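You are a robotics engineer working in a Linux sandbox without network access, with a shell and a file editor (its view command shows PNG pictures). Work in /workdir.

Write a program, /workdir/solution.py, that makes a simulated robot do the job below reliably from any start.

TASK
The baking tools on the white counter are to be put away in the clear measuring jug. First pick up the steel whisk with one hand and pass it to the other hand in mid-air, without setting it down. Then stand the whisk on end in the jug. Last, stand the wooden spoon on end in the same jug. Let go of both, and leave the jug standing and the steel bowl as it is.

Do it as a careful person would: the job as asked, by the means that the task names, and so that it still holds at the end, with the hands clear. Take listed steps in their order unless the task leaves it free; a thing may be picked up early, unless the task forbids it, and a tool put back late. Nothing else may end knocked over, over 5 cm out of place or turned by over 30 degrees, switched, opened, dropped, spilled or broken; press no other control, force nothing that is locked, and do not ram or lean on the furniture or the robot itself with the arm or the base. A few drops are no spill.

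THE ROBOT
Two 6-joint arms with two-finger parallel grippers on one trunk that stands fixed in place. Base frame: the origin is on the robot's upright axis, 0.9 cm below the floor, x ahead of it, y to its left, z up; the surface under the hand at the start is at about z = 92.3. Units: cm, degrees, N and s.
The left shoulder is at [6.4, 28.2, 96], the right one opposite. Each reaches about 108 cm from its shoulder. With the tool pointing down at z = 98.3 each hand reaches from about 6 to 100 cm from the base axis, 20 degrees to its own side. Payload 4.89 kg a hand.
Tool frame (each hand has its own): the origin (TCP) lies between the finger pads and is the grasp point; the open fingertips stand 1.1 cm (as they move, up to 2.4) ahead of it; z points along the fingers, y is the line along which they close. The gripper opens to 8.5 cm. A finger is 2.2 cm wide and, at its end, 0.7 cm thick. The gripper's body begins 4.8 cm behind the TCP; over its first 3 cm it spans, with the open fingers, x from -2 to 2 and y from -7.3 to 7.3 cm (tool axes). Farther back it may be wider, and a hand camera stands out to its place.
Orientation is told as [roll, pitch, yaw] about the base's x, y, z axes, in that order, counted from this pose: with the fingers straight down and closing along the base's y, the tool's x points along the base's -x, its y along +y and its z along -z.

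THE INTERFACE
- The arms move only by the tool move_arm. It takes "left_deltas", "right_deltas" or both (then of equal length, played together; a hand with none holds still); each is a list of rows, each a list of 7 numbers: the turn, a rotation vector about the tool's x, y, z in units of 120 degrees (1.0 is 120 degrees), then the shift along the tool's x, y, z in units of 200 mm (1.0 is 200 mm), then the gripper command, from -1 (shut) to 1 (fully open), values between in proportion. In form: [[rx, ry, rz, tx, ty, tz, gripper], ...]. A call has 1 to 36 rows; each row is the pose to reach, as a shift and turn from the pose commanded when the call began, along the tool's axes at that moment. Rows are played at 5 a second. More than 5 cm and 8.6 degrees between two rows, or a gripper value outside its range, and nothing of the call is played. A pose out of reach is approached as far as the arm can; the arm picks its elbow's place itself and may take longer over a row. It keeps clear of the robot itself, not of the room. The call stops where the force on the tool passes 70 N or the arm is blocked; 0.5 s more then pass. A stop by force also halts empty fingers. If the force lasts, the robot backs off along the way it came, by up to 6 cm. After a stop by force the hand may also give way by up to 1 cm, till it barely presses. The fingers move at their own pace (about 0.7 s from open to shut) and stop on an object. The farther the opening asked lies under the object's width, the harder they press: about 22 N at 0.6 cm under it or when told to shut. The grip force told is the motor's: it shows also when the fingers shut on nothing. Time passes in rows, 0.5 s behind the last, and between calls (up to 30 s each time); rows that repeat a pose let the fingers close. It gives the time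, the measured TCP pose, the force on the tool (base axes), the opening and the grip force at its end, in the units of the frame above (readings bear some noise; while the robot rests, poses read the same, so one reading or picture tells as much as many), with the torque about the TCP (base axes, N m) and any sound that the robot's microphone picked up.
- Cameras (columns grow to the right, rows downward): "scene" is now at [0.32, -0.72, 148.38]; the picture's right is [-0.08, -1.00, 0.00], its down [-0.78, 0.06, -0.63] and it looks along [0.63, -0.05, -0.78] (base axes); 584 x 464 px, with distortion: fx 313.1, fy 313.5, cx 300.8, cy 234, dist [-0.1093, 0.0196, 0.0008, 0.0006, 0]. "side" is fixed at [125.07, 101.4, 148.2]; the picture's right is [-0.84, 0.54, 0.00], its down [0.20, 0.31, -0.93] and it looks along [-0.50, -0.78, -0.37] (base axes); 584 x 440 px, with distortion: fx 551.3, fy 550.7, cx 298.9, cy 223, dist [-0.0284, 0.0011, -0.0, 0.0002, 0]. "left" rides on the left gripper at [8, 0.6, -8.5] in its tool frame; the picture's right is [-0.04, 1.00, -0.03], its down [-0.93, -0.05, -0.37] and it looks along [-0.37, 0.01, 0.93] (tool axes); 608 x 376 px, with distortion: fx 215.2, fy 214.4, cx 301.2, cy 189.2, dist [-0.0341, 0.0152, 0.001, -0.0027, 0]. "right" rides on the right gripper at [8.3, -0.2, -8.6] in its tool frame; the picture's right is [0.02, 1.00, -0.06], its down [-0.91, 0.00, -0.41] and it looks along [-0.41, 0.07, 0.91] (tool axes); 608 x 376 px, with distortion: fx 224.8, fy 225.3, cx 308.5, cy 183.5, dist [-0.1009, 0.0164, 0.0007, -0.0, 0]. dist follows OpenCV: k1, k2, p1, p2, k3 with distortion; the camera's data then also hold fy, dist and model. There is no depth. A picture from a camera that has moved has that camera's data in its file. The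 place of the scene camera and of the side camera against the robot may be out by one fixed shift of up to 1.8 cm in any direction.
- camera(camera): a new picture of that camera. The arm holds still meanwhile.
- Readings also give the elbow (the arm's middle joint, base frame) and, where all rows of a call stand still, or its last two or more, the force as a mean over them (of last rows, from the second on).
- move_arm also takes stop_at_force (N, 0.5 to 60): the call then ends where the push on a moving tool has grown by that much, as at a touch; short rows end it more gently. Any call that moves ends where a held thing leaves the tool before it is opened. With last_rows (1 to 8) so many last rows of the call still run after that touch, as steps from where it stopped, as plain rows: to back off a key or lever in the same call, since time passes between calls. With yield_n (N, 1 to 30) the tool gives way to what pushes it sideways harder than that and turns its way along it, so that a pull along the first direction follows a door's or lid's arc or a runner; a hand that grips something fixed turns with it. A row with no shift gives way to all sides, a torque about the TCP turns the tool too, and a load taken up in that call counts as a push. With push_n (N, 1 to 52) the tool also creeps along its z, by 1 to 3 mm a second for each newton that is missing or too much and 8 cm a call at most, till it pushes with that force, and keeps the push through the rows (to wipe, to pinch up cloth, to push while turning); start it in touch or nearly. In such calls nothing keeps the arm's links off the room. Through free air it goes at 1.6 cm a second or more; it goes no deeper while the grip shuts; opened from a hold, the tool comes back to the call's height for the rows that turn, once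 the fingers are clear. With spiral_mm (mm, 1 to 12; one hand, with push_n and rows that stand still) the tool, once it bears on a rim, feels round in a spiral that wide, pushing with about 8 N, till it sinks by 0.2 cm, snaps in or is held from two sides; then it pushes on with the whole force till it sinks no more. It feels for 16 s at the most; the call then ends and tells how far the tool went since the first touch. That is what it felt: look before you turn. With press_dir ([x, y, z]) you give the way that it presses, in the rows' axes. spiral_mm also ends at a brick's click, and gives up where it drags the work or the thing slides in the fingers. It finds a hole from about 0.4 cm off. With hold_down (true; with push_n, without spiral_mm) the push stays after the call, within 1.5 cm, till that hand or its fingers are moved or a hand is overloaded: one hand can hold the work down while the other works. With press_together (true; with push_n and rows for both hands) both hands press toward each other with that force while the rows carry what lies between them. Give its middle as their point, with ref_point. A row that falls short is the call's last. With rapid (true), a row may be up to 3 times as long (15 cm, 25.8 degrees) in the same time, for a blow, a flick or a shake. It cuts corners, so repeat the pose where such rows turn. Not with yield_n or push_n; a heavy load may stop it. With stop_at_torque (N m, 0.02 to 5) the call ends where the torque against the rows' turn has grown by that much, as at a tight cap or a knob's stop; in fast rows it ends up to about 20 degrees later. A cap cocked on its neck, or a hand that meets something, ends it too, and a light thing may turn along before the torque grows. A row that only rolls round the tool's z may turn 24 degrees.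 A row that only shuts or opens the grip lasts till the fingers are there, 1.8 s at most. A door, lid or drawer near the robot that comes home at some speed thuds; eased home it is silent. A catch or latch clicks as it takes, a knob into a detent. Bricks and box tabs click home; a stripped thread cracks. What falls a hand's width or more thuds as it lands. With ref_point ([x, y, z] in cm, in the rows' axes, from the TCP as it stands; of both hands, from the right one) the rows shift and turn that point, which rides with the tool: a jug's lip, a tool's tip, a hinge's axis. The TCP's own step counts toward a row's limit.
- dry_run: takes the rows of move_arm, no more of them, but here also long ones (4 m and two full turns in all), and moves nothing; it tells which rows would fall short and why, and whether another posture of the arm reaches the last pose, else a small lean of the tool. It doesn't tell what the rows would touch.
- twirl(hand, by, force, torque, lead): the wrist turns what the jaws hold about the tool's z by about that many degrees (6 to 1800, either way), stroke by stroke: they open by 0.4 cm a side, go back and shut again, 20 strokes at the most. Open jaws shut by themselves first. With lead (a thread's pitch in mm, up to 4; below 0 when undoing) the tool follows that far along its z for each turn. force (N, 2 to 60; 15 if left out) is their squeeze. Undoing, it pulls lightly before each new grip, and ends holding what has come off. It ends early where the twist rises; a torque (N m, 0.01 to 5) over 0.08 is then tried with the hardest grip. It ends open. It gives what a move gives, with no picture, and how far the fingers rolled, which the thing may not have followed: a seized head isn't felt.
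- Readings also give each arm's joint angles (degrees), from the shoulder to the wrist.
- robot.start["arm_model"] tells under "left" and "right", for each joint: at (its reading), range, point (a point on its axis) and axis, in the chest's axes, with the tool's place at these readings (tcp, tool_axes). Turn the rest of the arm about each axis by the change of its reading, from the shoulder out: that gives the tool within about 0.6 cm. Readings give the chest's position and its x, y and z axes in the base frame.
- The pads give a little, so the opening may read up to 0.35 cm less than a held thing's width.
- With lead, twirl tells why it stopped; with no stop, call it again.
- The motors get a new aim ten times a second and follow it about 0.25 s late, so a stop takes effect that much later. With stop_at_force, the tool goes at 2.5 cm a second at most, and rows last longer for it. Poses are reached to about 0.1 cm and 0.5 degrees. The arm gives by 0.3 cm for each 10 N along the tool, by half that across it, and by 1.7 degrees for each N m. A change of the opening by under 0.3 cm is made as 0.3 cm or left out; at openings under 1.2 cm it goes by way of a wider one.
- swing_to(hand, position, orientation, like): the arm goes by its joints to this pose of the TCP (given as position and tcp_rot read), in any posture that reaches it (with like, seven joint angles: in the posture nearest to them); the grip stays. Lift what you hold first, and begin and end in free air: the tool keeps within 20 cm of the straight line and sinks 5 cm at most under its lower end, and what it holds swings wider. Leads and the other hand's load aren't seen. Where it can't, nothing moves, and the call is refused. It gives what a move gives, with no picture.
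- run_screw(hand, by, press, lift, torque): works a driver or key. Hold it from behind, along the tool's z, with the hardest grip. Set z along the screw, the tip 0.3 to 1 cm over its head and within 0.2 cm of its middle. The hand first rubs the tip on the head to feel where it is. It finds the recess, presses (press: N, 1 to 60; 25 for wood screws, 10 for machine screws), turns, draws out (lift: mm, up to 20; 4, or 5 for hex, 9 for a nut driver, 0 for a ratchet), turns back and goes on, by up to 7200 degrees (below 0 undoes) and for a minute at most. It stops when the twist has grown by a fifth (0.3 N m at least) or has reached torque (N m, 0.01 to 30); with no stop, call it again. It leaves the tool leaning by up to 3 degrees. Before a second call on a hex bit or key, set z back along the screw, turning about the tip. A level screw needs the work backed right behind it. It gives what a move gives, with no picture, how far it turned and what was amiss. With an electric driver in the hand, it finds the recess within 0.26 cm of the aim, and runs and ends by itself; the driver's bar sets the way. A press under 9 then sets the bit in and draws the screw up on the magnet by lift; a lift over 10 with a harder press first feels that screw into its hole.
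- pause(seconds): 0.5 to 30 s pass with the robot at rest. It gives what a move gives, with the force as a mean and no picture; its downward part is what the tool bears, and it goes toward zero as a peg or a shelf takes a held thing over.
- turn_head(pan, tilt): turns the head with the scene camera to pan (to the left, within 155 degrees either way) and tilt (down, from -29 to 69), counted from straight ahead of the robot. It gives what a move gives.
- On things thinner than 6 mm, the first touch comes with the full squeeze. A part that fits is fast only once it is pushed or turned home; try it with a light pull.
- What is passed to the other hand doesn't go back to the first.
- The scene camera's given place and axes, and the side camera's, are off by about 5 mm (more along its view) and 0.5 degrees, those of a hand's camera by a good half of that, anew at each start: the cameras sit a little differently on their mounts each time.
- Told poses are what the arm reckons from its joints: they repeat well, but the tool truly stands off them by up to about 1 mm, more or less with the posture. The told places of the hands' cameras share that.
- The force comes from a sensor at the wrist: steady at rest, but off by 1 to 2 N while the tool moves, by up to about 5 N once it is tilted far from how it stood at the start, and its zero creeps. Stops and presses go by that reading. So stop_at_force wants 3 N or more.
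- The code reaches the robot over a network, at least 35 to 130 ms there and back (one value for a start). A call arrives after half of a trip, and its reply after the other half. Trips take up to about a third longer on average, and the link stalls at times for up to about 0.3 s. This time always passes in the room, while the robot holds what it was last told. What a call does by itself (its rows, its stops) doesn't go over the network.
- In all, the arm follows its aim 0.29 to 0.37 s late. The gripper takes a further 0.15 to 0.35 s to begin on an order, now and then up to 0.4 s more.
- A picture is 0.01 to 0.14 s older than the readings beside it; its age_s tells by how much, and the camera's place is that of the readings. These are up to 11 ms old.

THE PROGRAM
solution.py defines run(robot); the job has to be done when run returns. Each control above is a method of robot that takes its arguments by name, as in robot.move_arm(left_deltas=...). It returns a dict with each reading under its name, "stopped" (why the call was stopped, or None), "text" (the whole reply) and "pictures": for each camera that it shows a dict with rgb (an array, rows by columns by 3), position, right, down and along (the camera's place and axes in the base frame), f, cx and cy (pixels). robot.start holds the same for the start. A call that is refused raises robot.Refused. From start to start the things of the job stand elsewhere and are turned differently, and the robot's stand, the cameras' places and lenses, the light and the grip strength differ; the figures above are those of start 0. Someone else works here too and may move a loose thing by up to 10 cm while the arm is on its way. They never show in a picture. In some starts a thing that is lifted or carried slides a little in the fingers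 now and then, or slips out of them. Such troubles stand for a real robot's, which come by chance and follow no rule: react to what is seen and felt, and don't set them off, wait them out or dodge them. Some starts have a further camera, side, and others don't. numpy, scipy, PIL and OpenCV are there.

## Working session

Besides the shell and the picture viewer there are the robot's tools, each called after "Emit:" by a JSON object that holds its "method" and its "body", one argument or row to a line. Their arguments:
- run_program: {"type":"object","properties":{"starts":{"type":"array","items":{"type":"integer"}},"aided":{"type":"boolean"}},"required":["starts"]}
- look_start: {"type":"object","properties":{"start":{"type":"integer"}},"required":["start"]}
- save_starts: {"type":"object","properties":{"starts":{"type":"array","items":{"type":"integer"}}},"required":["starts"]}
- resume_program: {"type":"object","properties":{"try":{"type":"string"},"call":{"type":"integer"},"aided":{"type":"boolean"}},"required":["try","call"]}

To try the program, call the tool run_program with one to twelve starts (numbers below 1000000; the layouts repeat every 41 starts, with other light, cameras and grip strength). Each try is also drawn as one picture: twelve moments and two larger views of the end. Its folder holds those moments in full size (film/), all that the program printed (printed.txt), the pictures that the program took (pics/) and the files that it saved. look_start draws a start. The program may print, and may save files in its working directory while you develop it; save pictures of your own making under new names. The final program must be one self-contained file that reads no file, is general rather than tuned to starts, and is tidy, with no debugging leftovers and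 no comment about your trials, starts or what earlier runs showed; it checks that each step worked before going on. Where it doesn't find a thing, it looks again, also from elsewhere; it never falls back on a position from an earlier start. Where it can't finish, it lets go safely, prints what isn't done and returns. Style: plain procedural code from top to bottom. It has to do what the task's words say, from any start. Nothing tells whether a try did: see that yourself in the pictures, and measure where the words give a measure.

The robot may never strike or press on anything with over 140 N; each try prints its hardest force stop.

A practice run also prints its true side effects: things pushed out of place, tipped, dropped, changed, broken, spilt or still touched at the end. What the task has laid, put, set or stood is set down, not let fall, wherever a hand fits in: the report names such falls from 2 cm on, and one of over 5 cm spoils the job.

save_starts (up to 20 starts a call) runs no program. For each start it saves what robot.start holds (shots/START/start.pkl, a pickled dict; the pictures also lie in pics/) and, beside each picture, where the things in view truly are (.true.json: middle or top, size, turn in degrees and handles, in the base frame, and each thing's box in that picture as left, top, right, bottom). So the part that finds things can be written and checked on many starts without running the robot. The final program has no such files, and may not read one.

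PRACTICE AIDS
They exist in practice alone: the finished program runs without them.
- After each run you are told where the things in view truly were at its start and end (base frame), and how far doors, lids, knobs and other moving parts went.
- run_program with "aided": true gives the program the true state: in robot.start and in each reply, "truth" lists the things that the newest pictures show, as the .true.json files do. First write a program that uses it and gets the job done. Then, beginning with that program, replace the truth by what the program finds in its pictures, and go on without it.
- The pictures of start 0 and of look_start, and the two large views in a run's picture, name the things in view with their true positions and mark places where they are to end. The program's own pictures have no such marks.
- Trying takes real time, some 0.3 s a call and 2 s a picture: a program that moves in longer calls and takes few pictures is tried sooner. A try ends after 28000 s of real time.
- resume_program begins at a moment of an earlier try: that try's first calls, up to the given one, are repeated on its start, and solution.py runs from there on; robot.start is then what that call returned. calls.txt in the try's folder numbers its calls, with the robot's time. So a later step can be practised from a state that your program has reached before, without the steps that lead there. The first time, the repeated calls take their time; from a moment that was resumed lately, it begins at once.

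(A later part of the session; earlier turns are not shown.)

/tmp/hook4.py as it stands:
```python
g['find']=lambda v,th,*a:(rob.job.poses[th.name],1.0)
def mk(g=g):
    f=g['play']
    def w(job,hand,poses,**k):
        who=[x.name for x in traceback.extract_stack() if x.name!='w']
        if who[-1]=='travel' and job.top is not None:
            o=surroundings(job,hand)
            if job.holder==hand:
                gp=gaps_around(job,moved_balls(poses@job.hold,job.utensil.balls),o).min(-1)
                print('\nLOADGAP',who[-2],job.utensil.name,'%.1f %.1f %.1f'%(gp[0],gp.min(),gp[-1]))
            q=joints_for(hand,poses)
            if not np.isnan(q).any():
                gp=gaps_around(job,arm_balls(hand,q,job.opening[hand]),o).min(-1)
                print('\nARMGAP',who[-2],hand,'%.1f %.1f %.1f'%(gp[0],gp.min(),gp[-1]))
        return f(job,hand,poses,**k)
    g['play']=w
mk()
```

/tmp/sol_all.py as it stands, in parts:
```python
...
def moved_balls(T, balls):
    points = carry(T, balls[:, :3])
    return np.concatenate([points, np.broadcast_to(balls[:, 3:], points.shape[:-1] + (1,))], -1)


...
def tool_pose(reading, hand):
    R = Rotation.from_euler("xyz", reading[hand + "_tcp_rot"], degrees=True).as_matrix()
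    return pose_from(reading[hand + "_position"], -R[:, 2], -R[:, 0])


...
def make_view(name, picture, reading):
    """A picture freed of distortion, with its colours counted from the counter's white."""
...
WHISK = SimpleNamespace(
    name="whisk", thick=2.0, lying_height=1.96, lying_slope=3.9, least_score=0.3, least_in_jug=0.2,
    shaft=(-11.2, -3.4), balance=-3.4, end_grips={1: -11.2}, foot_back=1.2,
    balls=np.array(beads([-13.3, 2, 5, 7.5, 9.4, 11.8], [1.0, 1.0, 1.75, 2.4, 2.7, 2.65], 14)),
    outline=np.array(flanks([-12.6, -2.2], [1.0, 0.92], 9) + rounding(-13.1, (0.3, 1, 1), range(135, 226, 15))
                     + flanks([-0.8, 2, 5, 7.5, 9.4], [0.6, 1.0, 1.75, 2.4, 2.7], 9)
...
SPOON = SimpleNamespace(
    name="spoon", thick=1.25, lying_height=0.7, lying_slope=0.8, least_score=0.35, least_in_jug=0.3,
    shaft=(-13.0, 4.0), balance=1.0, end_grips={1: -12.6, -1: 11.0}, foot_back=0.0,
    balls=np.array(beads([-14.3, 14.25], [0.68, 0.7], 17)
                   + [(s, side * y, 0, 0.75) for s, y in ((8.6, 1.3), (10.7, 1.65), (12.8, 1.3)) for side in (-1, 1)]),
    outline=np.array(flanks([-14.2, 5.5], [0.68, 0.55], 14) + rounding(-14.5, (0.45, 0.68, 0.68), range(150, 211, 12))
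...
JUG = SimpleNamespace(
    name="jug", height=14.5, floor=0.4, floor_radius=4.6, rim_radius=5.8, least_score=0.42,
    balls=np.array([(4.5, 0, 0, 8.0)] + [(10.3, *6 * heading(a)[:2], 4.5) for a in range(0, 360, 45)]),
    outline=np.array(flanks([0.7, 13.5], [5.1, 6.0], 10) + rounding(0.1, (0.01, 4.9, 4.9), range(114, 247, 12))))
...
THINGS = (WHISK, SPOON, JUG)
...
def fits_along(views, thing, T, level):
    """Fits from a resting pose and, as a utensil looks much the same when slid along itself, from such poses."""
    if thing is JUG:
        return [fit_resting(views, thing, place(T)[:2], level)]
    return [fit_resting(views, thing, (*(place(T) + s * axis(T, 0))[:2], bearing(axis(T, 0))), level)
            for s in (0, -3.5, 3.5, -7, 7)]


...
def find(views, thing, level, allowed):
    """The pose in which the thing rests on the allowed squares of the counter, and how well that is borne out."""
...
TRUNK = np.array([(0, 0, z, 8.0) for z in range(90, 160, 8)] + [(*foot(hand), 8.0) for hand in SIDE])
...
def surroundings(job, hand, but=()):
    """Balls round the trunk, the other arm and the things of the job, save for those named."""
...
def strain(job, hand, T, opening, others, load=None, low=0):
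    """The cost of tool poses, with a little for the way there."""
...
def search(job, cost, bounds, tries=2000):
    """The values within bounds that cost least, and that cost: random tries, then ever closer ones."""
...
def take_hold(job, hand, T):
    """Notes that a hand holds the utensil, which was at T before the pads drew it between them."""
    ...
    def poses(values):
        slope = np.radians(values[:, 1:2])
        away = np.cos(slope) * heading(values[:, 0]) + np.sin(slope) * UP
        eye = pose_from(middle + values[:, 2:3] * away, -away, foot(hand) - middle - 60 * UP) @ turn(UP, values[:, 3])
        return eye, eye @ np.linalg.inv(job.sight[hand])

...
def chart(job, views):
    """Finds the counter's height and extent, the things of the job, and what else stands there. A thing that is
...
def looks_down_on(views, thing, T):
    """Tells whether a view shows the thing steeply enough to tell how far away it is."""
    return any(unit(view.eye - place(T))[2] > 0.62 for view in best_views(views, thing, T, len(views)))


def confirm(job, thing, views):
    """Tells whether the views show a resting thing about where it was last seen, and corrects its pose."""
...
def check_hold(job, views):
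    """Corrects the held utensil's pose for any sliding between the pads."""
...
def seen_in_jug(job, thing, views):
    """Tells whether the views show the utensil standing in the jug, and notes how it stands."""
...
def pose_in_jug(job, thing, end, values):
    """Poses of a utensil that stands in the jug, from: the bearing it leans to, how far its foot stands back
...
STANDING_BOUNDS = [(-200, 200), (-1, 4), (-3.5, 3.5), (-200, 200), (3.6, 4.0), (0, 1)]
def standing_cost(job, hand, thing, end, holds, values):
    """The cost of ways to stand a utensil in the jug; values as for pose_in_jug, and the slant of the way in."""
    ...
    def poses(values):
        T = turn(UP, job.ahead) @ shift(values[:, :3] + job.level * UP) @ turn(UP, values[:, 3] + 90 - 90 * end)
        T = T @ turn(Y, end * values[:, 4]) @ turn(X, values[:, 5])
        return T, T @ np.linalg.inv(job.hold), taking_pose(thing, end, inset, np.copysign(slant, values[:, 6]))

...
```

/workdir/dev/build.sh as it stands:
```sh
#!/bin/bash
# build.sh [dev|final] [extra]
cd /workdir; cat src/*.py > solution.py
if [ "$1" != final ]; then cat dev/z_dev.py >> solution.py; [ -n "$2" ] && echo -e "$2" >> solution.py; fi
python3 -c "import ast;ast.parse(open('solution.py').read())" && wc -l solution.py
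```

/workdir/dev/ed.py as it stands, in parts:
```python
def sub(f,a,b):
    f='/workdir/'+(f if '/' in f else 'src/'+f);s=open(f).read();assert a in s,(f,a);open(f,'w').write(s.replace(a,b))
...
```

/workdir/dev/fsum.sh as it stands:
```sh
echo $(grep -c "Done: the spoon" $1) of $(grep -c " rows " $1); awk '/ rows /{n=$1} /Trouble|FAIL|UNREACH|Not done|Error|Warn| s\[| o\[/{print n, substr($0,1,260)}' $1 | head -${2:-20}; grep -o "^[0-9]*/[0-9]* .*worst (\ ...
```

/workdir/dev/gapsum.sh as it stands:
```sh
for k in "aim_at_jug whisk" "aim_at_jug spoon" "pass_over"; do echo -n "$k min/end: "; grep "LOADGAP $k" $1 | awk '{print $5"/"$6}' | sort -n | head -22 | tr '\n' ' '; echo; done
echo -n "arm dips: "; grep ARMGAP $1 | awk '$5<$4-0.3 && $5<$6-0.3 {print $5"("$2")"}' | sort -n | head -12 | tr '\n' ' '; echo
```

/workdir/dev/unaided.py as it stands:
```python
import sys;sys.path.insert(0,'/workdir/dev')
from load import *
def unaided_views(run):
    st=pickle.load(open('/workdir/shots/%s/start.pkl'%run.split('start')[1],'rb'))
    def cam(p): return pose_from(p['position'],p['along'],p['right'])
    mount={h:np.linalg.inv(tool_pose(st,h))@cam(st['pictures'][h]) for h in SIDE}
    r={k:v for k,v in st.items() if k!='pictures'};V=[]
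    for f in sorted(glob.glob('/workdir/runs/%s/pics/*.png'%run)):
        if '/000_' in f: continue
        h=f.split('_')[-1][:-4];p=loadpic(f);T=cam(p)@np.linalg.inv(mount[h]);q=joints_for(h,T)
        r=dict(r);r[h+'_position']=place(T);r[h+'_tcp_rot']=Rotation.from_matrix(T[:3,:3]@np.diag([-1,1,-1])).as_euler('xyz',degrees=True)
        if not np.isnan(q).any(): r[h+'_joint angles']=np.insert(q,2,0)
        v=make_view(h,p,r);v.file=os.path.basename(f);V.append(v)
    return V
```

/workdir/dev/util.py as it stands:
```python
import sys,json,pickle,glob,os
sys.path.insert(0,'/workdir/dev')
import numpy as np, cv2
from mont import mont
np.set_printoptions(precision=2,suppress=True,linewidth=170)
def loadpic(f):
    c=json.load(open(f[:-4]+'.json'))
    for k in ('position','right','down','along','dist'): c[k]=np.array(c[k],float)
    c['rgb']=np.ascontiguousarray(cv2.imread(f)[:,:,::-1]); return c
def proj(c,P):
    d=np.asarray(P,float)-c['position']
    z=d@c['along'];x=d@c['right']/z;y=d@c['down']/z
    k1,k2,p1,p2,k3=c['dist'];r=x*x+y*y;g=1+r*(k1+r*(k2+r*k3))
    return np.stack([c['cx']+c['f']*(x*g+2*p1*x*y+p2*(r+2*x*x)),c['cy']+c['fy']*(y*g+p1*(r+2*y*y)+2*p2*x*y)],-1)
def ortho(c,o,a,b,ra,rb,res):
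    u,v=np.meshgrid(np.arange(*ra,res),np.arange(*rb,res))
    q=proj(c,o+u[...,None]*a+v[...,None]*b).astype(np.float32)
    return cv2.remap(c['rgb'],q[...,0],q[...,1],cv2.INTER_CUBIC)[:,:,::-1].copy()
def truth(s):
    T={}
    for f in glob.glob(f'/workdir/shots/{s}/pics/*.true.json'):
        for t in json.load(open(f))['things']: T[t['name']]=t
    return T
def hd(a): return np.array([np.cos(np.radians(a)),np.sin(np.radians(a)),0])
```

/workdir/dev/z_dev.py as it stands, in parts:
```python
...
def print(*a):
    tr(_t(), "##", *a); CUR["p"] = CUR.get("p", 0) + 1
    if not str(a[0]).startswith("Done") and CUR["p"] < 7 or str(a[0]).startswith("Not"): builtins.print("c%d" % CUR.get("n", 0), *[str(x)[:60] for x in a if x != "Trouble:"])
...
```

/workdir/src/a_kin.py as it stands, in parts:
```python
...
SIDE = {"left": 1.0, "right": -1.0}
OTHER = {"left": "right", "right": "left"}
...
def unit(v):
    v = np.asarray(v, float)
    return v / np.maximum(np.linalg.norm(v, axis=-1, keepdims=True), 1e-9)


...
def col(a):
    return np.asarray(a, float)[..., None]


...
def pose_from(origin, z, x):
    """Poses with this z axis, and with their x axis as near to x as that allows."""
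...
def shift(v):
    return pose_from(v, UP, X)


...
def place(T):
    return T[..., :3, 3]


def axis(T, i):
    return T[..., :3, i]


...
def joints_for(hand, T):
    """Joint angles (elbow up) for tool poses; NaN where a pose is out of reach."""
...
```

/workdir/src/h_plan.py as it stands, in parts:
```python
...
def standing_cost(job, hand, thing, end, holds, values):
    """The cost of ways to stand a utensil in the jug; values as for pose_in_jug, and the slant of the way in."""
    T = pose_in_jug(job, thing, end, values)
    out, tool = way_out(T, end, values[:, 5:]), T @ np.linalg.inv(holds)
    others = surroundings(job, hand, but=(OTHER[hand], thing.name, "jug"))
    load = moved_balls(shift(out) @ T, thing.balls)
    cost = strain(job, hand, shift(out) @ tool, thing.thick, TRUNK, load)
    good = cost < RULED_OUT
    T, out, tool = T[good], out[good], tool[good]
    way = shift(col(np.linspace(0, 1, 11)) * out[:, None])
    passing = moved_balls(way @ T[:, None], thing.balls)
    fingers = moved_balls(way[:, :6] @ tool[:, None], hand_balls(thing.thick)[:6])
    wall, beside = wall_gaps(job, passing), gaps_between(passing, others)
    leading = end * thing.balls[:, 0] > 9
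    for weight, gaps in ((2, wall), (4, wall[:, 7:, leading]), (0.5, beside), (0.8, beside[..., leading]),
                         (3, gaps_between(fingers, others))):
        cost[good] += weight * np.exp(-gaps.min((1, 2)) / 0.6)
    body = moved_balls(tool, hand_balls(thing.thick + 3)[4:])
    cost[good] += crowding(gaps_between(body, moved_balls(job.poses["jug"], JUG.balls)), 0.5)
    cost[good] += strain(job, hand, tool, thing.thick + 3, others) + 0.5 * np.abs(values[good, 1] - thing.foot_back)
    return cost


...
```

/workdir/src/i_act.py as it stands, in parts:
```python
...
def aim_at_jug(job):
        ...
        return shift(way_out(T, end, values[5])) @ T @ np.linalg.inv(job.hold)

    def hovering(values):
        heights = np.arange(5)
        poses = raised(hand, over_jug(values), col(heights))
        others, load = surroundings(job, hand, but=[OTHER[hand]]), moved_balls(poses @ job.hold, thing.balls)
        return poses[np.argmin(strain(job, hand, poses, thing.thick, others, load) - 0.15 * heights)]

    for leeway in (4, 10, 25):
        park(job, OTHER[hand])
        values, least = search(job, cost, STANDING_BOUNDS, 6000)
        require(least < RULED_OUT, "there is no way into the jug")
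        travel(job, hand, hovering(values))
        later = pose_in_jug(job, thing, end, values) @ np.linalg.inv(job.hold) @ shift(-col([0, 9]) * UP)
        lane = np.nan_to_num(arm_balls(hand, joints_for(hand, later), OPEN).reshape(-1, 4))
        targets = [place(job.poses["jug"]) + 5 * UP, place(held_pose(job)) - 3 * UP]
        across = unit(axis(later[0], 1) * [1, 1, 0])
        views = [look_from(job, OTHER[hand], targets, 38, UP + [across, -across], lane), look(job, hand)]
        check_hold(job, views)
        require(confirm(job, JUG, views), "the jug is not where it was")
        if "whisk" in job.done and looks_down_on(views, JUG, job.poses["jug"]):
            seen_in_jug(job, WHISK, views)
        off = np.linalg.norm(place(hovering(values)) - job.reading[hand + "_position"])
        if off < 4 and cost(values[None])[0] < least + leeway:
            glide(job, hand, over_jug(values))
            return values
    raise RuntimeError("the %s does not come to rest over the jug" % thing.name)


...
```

```bash
cd /workdir && nproc && cat dev/load.py && tail -8 dev/z_dev.py && ls runs/*/dev.pkl | wc -l && cat > dev/fuse.py <<'EOF'
import sys;sys.path.insert(0,'/workdir/dev')
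from load import *
from multiprocessing import Pool
def true_pts(e):
    t=e['truth'].get('whisk')
    if not t: return None
    c,h=np.array(t['centre']),np.array(t['handles'][0]);d=unit(c-h)
    return np.array([c+10*d,c-8*d])
def one(f):
    L=pickle.load(open(f,'rb'))
    aims=[i for i,e in enumerate(L) if 'aim_at_jug' in e['who'] and e['job']['utensil']=='spoon']
    if not aims: return
    i=aims[0];ch=[e for e in L[:i] if 'check_jug' in e['who'] and 'seek' not in e['who']][-2:]
    A=L[i:i+2]
    if len(ch)<2 or 'whisk' not in A[0]['job']['poses']: return
    t0=[p for p in map(true_pts,ch) if p is not None];t1=[p for p in map(true_pts,A) if p is not None]
    if not t0 or not t1: return
    t0,t1=t0[-1],t1[0]
    mk=lambda e:make_view(e['cam'],e['pic'],e['reading'])
    V0,V1=[mk(e) for e in ch],[mk(e) for e in A]
    res=[np.linalg.norm(t1-t0,axis=1)]
    for V in (None,V1,V0+V1):
        job=SimpleNamespace(poses=dict(A[0]['job']['poses']),level=A[0]['job']['level'],random=np.random.default_rng(0),lost=set(),done={'whisk'})
        confirm(job,JUG,V1)
        if V: seen_in_jug(job,WHISK,V)
        T=job.poses['whisk'];res.append(np.linalg.norm((place(T)+col([10,-8])*axis(T,0)-t1)[:,:2],axis=1))
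    return f,np.array(res)
if __name__=='__main__':
    R=[r for r in Pool(os.cpu_count()).map(one,sorted(glob.glob('/workdir/runs/0[12]*/dev.pkl'))[-90:],1) if r]
    M=np.array([r[1] for r in R]);np.set_printoptions(precision=1,suppress=True,linewidth=200)
    still=M[:,0].max(1)<0.7
    for f,r in R:
        if r[0].max()>=0.7: print(f.split('/')[-2],r.ravel())
    print(len(M),still.sum())
    for k,n in ((1,'check'),(2,'aim'),(3,'fused')): print(n,'head',np.percentile(M[still,k,0],[50,75,90,100]),'handle',np.percentile(M[still,k,1],[50,75,90,100]))
EOF
OMP_NUM_THREADS=1 timeout 550 python3 dev/fuse.py
```

```text
2
from util import *
def code():
    g={'__name__':'sol'}
    src=''.join(open(f).read() for f in sorted(glob.glob('/workdir/src/*.py')))
    open('/tmp/sol_all.py','w').write(src)
    exec(compile(src,'/tmp/sol_all.py','exec'),g); return g
G=code(); globals().update({k:v for k,v in G.items() if not k.startswith('__')})
def surveys():
    return sorted([d for d in glob.glob('/workdir/runs/*') if os.path.exists(d+'/log.pkl')],key=lambda d:int(d.split('start')[1]))
def survey_views(d):
    L=pickle.load(open(d+'/log.pkl','rb'))
    V=[make_view(c,r['pictures'][c],st) for tag,c,r,st in L[1:]]
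    T=truth(int(d.split('start')[1])%41)
    for _,_,r,_ in L:
        t=r['truth']
        for x in (t if isinstance(t,list) else t['things']): T[x['name']]=x
    return V,T,L
def show(v): return np.clip(np.exp(v.colour)*200,0,255).astype(np.uint8)[:,:,::-1].copy()
def draw(im,v,th,T,c=(0,0,255),k=1):
    for p in project(v,outline(th,T,v.eye)[1]):
        if abs(p).max()<3000: cv2.circle(im,tuple(np.round((p+.5)*k-.5).astype(int)),1,c,-1)
def crop(v,th,T,others=(),n=300,pad=1.25):
    p=project(v,outline(th,T,v.eye)[1]);p=p[np.abs(p).max(1)<3000];p=np.clip(p,0,v.valid.shape[::-1]);c=(p.max(0)+p.min(0))/2;r=max(20,np.ptp(p,axis=0).max()/2*pad);k=n/2/r
    im=cv2.warpAffine(show(v),np.array([[k,0,n/2-k*c[0]],[0,k,n/2-k*c[1]]]),(n,n),flags=cv2.INTER_CUBIC)
    for U,colr in others:
        for q in project(v,outline(th,U,v.eye)[1]):
            if abs(q).max()<3000: cv2.circle(im,tuple(np.round((q-c)*k+n/2).astype(int)),1,colr,-1)
    return im
_run = run
def _alarm(*a): raise SystemExit("WATCHDOG")
def run(robot):
    try: signal.signal(signal.SIGALRM, _alarm); signal.alarm(2400)
    except Exception as e: tr("no watchdog", e)
    try: _run(Spy(robot))
    except BaseException: tr("## CRASH", traceback.format_exc()[-900:]); builtins.print("CRASH")
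    pickle.dump(LOG[:110], open("dev.pkl", "wb"))
124
87 87
check head [1.3 1.9 2.3 3. ] handle [0.9 1.4 1.7 3.1]
aim head [1.3 1.8 2.2 3.2] handle [0.9 1.4 1.7 3.1]
fused head [1.3 1.7 2.2 3.2] handle [0.5 0.9 1.3 2.3]
```

```bash
cd /workdir && cat > /tmp/r402.py <<'EOF'
import sys;sys.path.insert(0,'/workdir/dev')
from unaided import *
np.set_printoptions(precision=2,suppress=True,linewidth=200)
run='026_start402'
st=pickle.load(open('/workdir/shots/402/start.pkl','rb'))
cam=lambda p: pose_from(p['position'],p['along'],p['right'])
mount={h:np.linalg.inv(tool_pose(st,h))@cam(st['pictures'][h]) for h in SIDE}
def reading(names,widths):
    r={k:v for k,v in st.items() if k!='pictures'};P={}
    for n in names:
        h=n.split('_')[1];p=loadpic('/workdir/runs/%s/pics/%s.png'%(run,n));T=cam(p)@np.linalg.inv(mount[h]);q=joints_for(h,T);P[n]=p
        r[h+'_position']=place(T);r[h+'_tcp_rot']=Rotation.from_matrix(T[:3,:3]@np.diag([-1,1,-1])).as_euler('xyz',degrees=True)
        if not np.isnan(q).any(): r[h+'_joint angles']=np.insert(q,2,0)
        r[h+'_grip_width']=widths.get(h,8.5)
    return r,[make_view(n.split('_')[1],P[n],r) for n in names]
V=unaided_views(run)
job=SimpleNamespace(reading=st,random=np.random.default_rng(0),poses={},lost={t.name for t in THINGS},done=set(),holder=None,utensil=SPOON,rounds_since_grip=0,mapped=set())
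chart(job,V[:16]);print(job.level,place(job.poses['jug']))
r,v=reading(['091_left','093_right'],{});print(confirm(job,JUG,v),place(job.poses['jug']))
job.poses['whisk']=pose_in_jug(job,WHISK,1,np.array([160,1.2,0,-76,4.7]));print(seen_in_jug(job,WHISK,v));job.done={'whisk'}
def w(): T=job.poses['whisk'];return (place(T)+col([10,-8])*axis(T,0)-place(job.poses['jug']))[:,:2].ravel()
print('whisk',w())
r,v=reading(['134_left'],{});r2,v2=reading(['136_left'],{})
job.poses['spoon'],s=find(v+v2,SPOON,job.level,job.top)
for n,wd in(('139_left',8.5),('141_left',4.2)):
    r,v=reading([n],{'left':wd});print(confirm(job,SPOON,v),place(job.poses['spoon']))
job.reading,v=reading(['149_left'],{'left':1.2});take_hold(job,'left',job.poses['spoon'])
for a,b in (('155_right','156_left'),('163_right','164_left'),('172_right','173_left'),('180_right','181_left')):
    cost=lambda x: standing_cost(job,'left',SPOON,1,job.hold,x)
    val,least=search(job,cost,STANDING_BOUNDS,6000);print('plan',val,'%.1f'%least,'hold',place(job.hold),axis(job.hold,0),axis(job.hold,2))
    job.reading,v=reading([a,b],{'left':1.2})
    check_hold(job,v);c1=cost(val[None])[0]
    ok=confirm(job,JUG,v);c2=cost(val[None])[0]
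    down=looks_down_on(v,JUG,job.poses['jug'])
    if down: seen_in_jug(job,WHISK,v)
    print('  ',a,ok,down,place(job.poses['jug']),'whisk',w(),'cost hold %.1f jug %.1f whisk %.1f'%(c1,c2,cost(val[None])[0]))
for a,b in (('219_right','220_left'),('231_left','233_right')):
    job.reading,v=reading([a,b],{'left':1.2});print(a,fits_along(v,JUG,job.poses['jug'],job.level)[0][0][:3,3])
r,v=reading(['224_right'],{});print(fits_along(v,JUG,job.poses['jug'],job.level)[0][0][:3,3])
r,v=reading(['126_right'],{});print(fits_along(v,JUG,job.poses['jug'],job.level)[0][0][:3,3])
EOF
OMP_NUM_THREADS=1 timeout 550 python3 /tmp/r402.py
```

```text
91.29999999999936 [104.58  19.02  91.3 ]
True [104.47  18.86  91.3 ]
True
whisk [ 1.28 -1.14 -8.12  3.73]
True [103.8   35.67  92.  ]
True [103.83  35.59  92.  ]
plan [145.79  -1.    -3.23  40.11   3.98   0.28] 6.8 hold [-11.78  -0.     7.68] [-0.92  0.    0.4 ] [-0.4  -0.08 -0.91]
   155_right True True [104.45  18.75  91.3 ] whisk [ 1.12 -0.19 -8.71  2.61] cost hold 1000000.0 jug 1000000.0 whisk 1000000.0
plan [178.53  -1.     3.32 -54.4    3.92   0.58] 8.3 hold [-11.64  -0.     6.9 ] [-0.93  0.    0.37] [-0.37  0.15 -0.92]
   163_right True True [104.66  18.38  91.3 ] whisk [ 1.36 -1.82 -8.06  1.14] cost hold 1000000.0 jug 1000000.0 whisk 1000000.0
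plan [128.82  -1.    -1.6   10.06   3.98   0.68] 4.7 hold [-11.79  -0.     7.54] [-0.92 -0.    0.4 ] [-0.4  -0.11 -0.91]
   172_right True True [104.3  18.8  91.3] whisk [ 1.17 -0.05 -8.61  2.63] cost hold 1000000.0 jug 1000000.0 whisk 1000000.0
plan [195.77  -0.95   2.9  -32.34   3.71   0.88] 7.2 hold [-10.1  -0.    9.9] [-0.8 -0.   0.6] [-0.6   0.11 -0.79]
   180_right True True [104.33  18.53  91.3 ] whisk [ 1.74 -1.66 -7.99 -0.39] cost hold 1000000.0 jug 1000000.0 whisk 1000000.0
219_right [104.06  18.39  91.3 ]
231_left [101.83  18.84  91.3 ]
[101.81  19.25  91.3 ]
[104.3   18.53  91.3 ]
```

```bash
cd /workdir && python3 - <<'EOF'
import cv2,numpy as np,json
d='runs/026_start402/pics/';out=[]
for n in ['219_right','220_left','224_right','231_left']:
    j=json.load(open(d+n+'.json')); im=cv2.imread(d+n+'.png')
    p=np.array([j['right'],j['down'],j['along']])@(np.array([102,19.5,106])-j['position'])
    c=np.array([j['f']*p[0]/p[2]+j['cx'],j['f']*p[1]/p[2]+j['cy']]);k=360/(j['f']*36/p[2])
    o=cv2.warpAffine(im,np.array([[-k,0,180+k*c[0]],[0,-k,180+k*c[1]]]),(360,360),flags=cv2.INTER_CUBIC);cv2.putText(o,n,(5,20),0,0.6,(0,0,255),2);out.append(o)
cv2.imwrite('/tmp/d.png',np.hstack(out));print('ok')
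EOF
```

```text
ok
```

View /tmp/d.png

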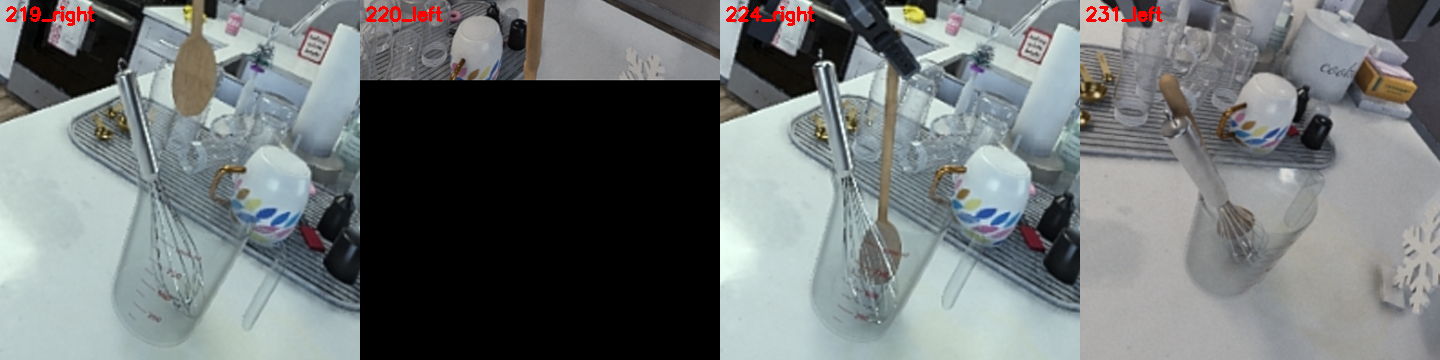

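```bash
cd /workdir && cat > /tmp/e.py <<'EOF'
from ed import *
sub('h_plan.py', '''    """The cost of ways to stand a utensil in the jug; values as for pose_in_jug, and the slant of the way in."""
''', '''    """The cost of ways to stand a utensil in the jug; values as for pose_in_jug, and the slant of the way in.
    The other arm counts once the hand holds the utensil."""
''')
sub('h_plan.py', '''    others = surroundings(job, hand, but=(OTHER[hand], thing.name, "jug"))
    load = moved_balls(shift(out) @ T, thing.balls)
    cost = strain(job, hand, shift(out) @ tool, thing.thick, TRUNK, load)
''', '''    but = [thing.name, "jug"] + ([] if job.holder == hand else [OTHER[hand]])
    others, load = surroundings(job, hand, but), moved_balls(shift(out) @ T, thing.balls)
    cost = strain(job, hand, shift(out) @ tool, thing.thick, surroundings(job, hand, but + ["whisk"]), load)
''')
sub('i_act.py', '''    for leeway in (4, 10, 25):
''', '''    def adjusted(values):
        spread = np.array([8, 0.8, 0.8, 12, 0.4, 0.3])
        close = np.clip([values - spread, values + spread], *np.transpose(STANDING_BOUNDS)).T
        return search(job, lambda new: cost(new) + 0.5 * np.linalg.norm((new - values) / spread, axis=-1), close, 500)

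    for leeway in (4, 10, 25):
''')
sub('i_act.py', '''        if "whisk" in job.done and looks_down_on(views, JUG, job.poses["jug"]):
            seen_in_jug(job, WHISK, views)
        off = np.linalg.norm(place(hovering(values)) - job.reading[hand + "_position"])
        if off < 4 and cost(values[None])[0] < least + leeway:
''', '''        if "whisk" in job.done and job.rounds_since_grip and looks_down_on(views, JUG, job.poses["jug"]):
            seen_in_jug(job, WHISK, views)
        values, now = adjusted(values)
        if now < least + leeway and np.linalg.norm(place(hovering(values)) - job.reading[hand + "_position"]) < 4.5:
''')
EOF
PYTHONPATH=dev python3 /tmp/e.py && python3 - <<'EOF'
s=open('/tmp/r402.py').read()
s=s.replace("    if down: seen_in_jug(job,WHISK,v)\n","""    spread = np.array([8, 0.8, 0.8, 12, 0.4, 0.3])
    close = np.clip([val - spread, val + spread], *np.transpose(STANDING_BOUNDS)).T
    job.reading={**job.reading,'right_joint angles':st['right_joint angles']}
    nv,now=search(job, lambda new: cost(new) + 0.5 * np.linalg.norm((new - val) / spread, axis=-1), close, 500);print('   adjusted',nv,'%.1f'%now)
""")
s=s[:s.index("for a,b in (('219")]
open('/tmp/r402b.py','w').write(s)
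EOF
OMP_NUM_THREADS=1 timeout 550 python3 /tmp/r402b.py | cut -c1-110
```

```text
91.29999999999936 [104.58  19.02  91.3 ]
True [104.47  18.86  91.3 ]
True
whisk [ 1.28 -1.14 -8.12  3.73]
True [103.8   35.67  92.  ]
True [103.83  35.59  92.  ]
plan [145.79  -1.    -3.23  40.11   3.98   0.28] 6.8 hold [-11.78  -0.     7.68] [-0.92  0.    0.4 ] [-0.4  -0
   adjusted [149.7   -1.    -3.33  32.67   4.     0.29] 8.9
   155_right True True [104.45  18.75  91.3 ] whisk [ 1.28 -1.14 -8.12  3.73] cost hold 1000000.0 jug 1000000.
plan [163.3   -1.     3.48 -57.62   3.76   0.2 ] 8.2 hold [-11.64  -0.     6.9 ] [-0.93  0.    0.37] [-0.37  0
   adjusted [164.16  -0.73   3.5  -46.46   4.     0.31] 8.9
   163_right True True [104.66  18.38  91.3 ] whisk [ 1.28 -1.14 -8.12  3.73] cost hold 1000000.0 jug 1000000.
plan [146.47  -0.96  -3.26  42.59   3.9    0.28] 7.2 hold [-11.91  -0.     7.68] [-0.92 -0.    0.4 ] [-0.39 -0
   adjusted [147.94  -0.54  -3.5   30.95   4.     0.49] 9.3
   172_right True True [104.3  18.8  91.3] whisk [ 1.28 -1.14 -8.12  3.73] cost hold 1000000.0 jug 1000000.0 w
plan [ 110.96   -1.     -3.46 -116.76    3.74    0.66] 7.4 hold [-10.19  -0.     9.9 ] [-0.8 -0.   0.6] [-0.59
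   adjusted [ 108.45   -0.82   -3.5  -107.61    3.96    0.64] 8.3
   180_right True True [104.33  18.53  91.3 ] whisk [ 1.28 -1.14 -8.12  3.73] cost hold 1000000.0 jug 1000000.
```

```bash
cd /workdir && bash dev/build.sh dev && awk 'length>120' src/*.py; ls /tmp/hook4.py; (OMP_NUM_THREADS=1 HOOK=/tmp/hook4.py timeout 500 python3 -u dev/fake.py 11 > /tmp/f1.txt 2>&1 &  OMP_NUM_THREADS=1 HOOK=/tmp/hook4.py timeout 500 python3 -u dev/fake.py 12 > /tmp/f2.txt 2>&1; wait); wc -l /tmp/f1.txt /tmp/f2.txt; grep -c Traceback /tmp/f1.txt /tmp/f2.txt; bash dev/fsum.sh /tmp/f1.txt /tmp/f2.txt 2>&1 | cut -c1-200 | tail -15; bash dev/gapsum.sh /tmp/f1.txt /tmp/f2.txt 2>&1 | cut -c1-200 | tail -12
```

```text
1596 solution.py
/tmp/hook4.py
 1523 /tmp/f1.txt
 1547 /tmp/f2.txt
 3070 total
/tmp/f1.txt:0
/tmp/f2.txt:0
28 of 29
head: invalid option -- '/'
Try 'head --help' for more information.
20/11 rows 592 calls 72 cpu 13 worst (0.4, 0, 'left', [94.0, 26.0, 108.0, 1.0], ['let_go:1427', 'back_off:1273', 'glide:762']) 
aim_at_jug whisk min/end: 3.7/7.4 3.8/7.7 4.1/7.2 4.1/7.4 4.2/7.3 4.2/7.7 4.3/7.3 4.4/7.4 4.5/7.7 4.5/7.7 4.6/7 4.6/7.4 4.7/7.6 4.7/7.7 4.7/7.8 4.8/7.2 4.9/7 4.9/7.5 5/7.2 5/7.5 5/7.7 5.2/7.4 
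aim_at_jug spoon min/end: 0.6/3.3 2.7/2.7 3/4.7 3/5 3.4/3.4 3.4/6 3.6/6.8 3.8/6.2 4/4 4.3/5.8 4.4/5 4.4/5.7 4.4/6.3 4.6/5.3 4.6/6.2 4.7/4.7 4.7/5.2 4.7/5.5 4.7/5.7 4.7/5.8 4.7/6.2 4.8/5.9 
pass_over min/end: 2.4/4.8 2.6/5.4 3.1/4.2 3.1/4.6 3.1/5.1 3.6/4.2 3.6/4.4 3.6/4.4 3.6/4.4 3.7/3.9 3.7/4.4 3.7/4.5 3.7/4.8 3.8/4.5 4.1/4.1 4.1/4.8 4.2/4.2 4.2/4.5 4.2/4.6 4.2/4.7 4.3/4.3 4.3/4.3 
arm dips: 2.6(look_from) 2.6(pass_over) 2.8(look_from) 2.9(pass_over) 3(park) 3.1(pass_over) 3.3(look_from) 3.3(park) 3.3(park) 3.4(grip_lying) 3.5(pass_over) 3.6(look_from) 
```

```bash
cd /workdir && cat dev/fsum.sh; bash dev/fsum.sh /tmp/f1.txt 8 | cut -c1-200; bash dev/fsum.sh /tmp/f2.txt 8 | cut -c1-200; grep -h -E "Trouble|Not done" /tmp/f1.txt /tmp/f2.txt | sort | uniq -c | cut -c1-150 | head
```

```text
echo $(grep -c "Done: the spoon" $1) of $(grep -c " rows " $1); awk '/ rows /{n=$1} /Trouble|FAIL|UNREACH|Not done|Error|Warn| s\[| o\[/{print n, substr($0,1,260)}' $1 | head -${2:-20}; grep -o "^[0-9]*/[0-9]* .*worst (\(-\|0\.[0-4]\).*" $1
28 of 29
2/11  s r e1 slFalse [-13. 22. -18. 1.] c1000008.1 s[-13 21.7 -17.6 0.4] c1000008.1 s[-22.1 2.2 19.1 -7.3 -3.8 -11.6 2.8 0.8 -2.3 0.4] c4.5 Trouble: the spoon is out of reach ['put_away' 'slide_nearer
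2/11  s r e1 slFalse [-13. 22. -18. 0.] c1000008.1 s[-13 22 -17.5 0] c1000008.1 s[-26.7 1.8 14.6 -4.2 -2 -15.9 -4.1 -10 -1.7 0.3] c5 Trouble: the spoon is out of reach ['put_away' 'slide_nearer' 'plan
2/11  s r e1 slFalse [-13. 23. -18. 0.] c1000008.1 s[-13 22.4 -17.6 0.3] c1000008.1 s[-32 7.7 -19 -3.5 -3.4 -8.5 -9.8 -3.2 -3 0.4] c5.2 Trouble: the spoon is out of reach ['put_away' 'slide_nearer' 'p
2/11  s r e1 slFalse [-13. 22. -18. 0.] c1000008 s[-13 22.1 -17.6 1] c1000008 s[-26.1 11.9 -58.6 -7.9 0.6 -20.7 -9.3 30.3 -2.7 0.1] c5.8 Trouble: the spoon is out of reach ['put_away' 'slide_nearer' '
2/11  s r e1 slFalse [-13. 22. -18. 0.] c1000008.1 s[-13 21.9 -17.5 0.8] c1000008.1 s[-27.6 11.1 -59.2 -4.3 -4.9 3.4 -10.3 21.2 -3.8 0.7] c5.7 Trouble: the spoon is out of reach ['put_away' 'slide_nea
2/11  s r e1 slFalse [-13. 22. -18. 1.] c1000008.1 s[-13 22.4 -17.5 0.2] c1000008.1 s[-27.8 10.7 -58.4 -7.6 -3.7 -16.5 -11.6 21.6 -2.4 0.6] c5.8 Trouble: the spoon is out of reach ['put_away' 'slide_n
2/11 Not done: the spoon does not stand in the jug.
23/11  w l e1 slTrue [-3. -4. -1. 1.] c1000000.9 s[-11.2 3.5 -0.6 0.4] c0.7 s[15.5 -16.1 -86 4.4 0.8 7.3 -5.7 -38.2 -7.3 1] c9.1 
20/11 rows 592 calls 72 cpu 13 worst (0.4, 0, 'left', [94.0, 26.0, 108.0, 1.0], ['let_go:1427', 'back_off:1273', 'glide:762']) 
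28 of 29
2/12  s l e-1 slFalse [2. 0. 0. 1.] c2000004 s[-7.8 -0.1 -0.1 1] c2000004 s[-14.4 -5.2 89.5 -0.2 -3 -1 3 -44.8 0.6 0.7] c104.1 Trouble: the spoon is out of reach ['put_away' 'slide_nearer' 'plan_slide
2/12  s l e-1 slFalse [ 2. 0. -0. 0.] c2000004 s[3.9 0 -0 0.7] c2000004 s[-32.8 6.1 43.6 -1 -6.5 -2.3 -2.1 0.4 -0.1 0.2] c103.8 Trouble: the spoon is out of reach ['put_away' 'slide_nearer' 'plan_slid
2/12  s r e-1 slFalse [2. 0. 0. 1.] c2000004 s[3.2 0 0 0.5] c2000004 s[-35 0.3 16.5 6.5 0 -18.4 2.8 2.2 1.7 0.7] c103.8 Trouble: the spoon is out of reach ['put_away' 'slide_nearer' 'plan_slide']
2/12  s r e-1 slFalse [ 2. 0. -0. 1.] c2000004 s[-3.1 -0.1 0 0] c2000004 s[-39.4 5.2 4.4 -4.3 5.5 -9.8 -3 -6.5 -3 1] c104 Trouble: the spoon is out of reach ['put_away' 'slide_nearer' 'plan_slide']
2/12  s r e1 slFalse [-12. 0. 0. 0.] c2000004 s[3.2 -0.1 0.1 0.3] c2000004 s[-33.5 12.7 -50.8 -5.2 4.5 24.1 -10 8.6 2.2 0.5] c104.2 Trouble: the spoon is out of reach ['put_away' 'slide_nearer' 'plan_
2/12  s r e-1 slFalse [4. 0. 0. 1.] c2000004 s[0.7 0.1 0 0.7] c2000004 s[-33.4 5.8 7.4 -3.6 -0.9 2.1 -0.3 8 1.4 1] c103.8 Trouble: the spoon is out of reach ['put_away' 'slide_nearer' 'plan_slide']
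2/12 Not done: the spoon does not stand in the jug.
23/12  w l e1 slTrue [-4. 8. 14. 1.] c1000003.3 s[-7.3 1.6 10.7 0.3] c2.3 s[-0.9 -16.5 -77.4 -3.9 1.1 0.9 -4.8 -38.3 -7.1 0.1] c8.1 
      1  s l e-1 slFalse [ 2. 0. -0. 0.] c2000004 s[3.9 0 -0 0.7] c2000004 s[-32.8 6.1 43.6 -1 -6.5 -2.3 -2.1 0.4 -0.1 0.2] c103.8 Trouble: the spoon 
      1  s l e-1 slFalse [2. 0. 0. 1.] c2000004 s[-7.8 -0.1 -0.1 1] c2000004 s[-14.4 -5.2 89.5 -0.2 -3 -1 3 -44.8 0.6 0.7] c104.1 Trouble: the spoon i
      1  s r e-1 slFalse [ 2. 0. -0. 1.] c2000004 s[-3.1 -0.1 0 0] c2000004 s[-39.4 5.2 4.4 -4.3 5.5 -9.8 -3 -6.5 -3 1] c104 Trouble: the spoon is out
      1  s r e-1 slFalse [2. 0. 0. 1.] c2000004 s[3.2 0 0 0.5] c2000004 s[-35 0.3 16.5 6.5 0 -18.4 2.8 2.2 1.7 0.7] c103.8 Trouble: the spoon is out o
      1  s r e-1 slFalse [4. 0. 0. 1.] c2000004 s[0.7 0.1 0 0.7] c2000004 s[-33.4 5.8 7.4 -3.6 -0.9 2.1 -0.3 8 1.4 1] c103.8 Trouble: the spoon is out
      1  s r e1 slFalse [-12. 0. 0. 0.] c2000004 s[3.2 -0.1 0.1 0.3] c2000004 s[-33.5 12.7 -50.8 -5.2 4.5 24.1 -10 8.6 2.2 0.5] c104.2 Trouble: the sp
      1  s r e1 slFalse [-13. 22. -18. 0.] c1000008 s[-13 22.1 -17.6 1] c1000008 s[-26.1 11.9 -58.6 -7.9 0.6 -20.7 -9.3 30.3 -2.7 0.1] c5.8 Trouble: t
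      1  s r e1 slFalse [-13. 22. -18. 0.] c1000008.1 s[-13 21.9 -17.5 0.8] c1000008.1 s[-27.6 11.1 -59.2 -4.3 -4.9 3.4 -10.3 21.2 -3.8 0.7] c5.7 Trou
      1  s r e1 slFalse [-13. 22. -18. 0.] c1000008.1 s[-13 22 -17.5 0] c1000008.1 s[-26.7 1.8 14.6 -4.2 -2 -15.9 -4.1 -10 -1.7 0.3] c5 Trouble: the s
      1  s r e1 slFalse [-13. 22. -18. 1.] c1000008.1 s[-13 21.7 -17.6 0.4] c1000008.1 s[-22.1 2.2 19.1 -7.3 -3.8 -11.6 2.8 0.8 -2.3 0.4] c4.5 Trouble
```

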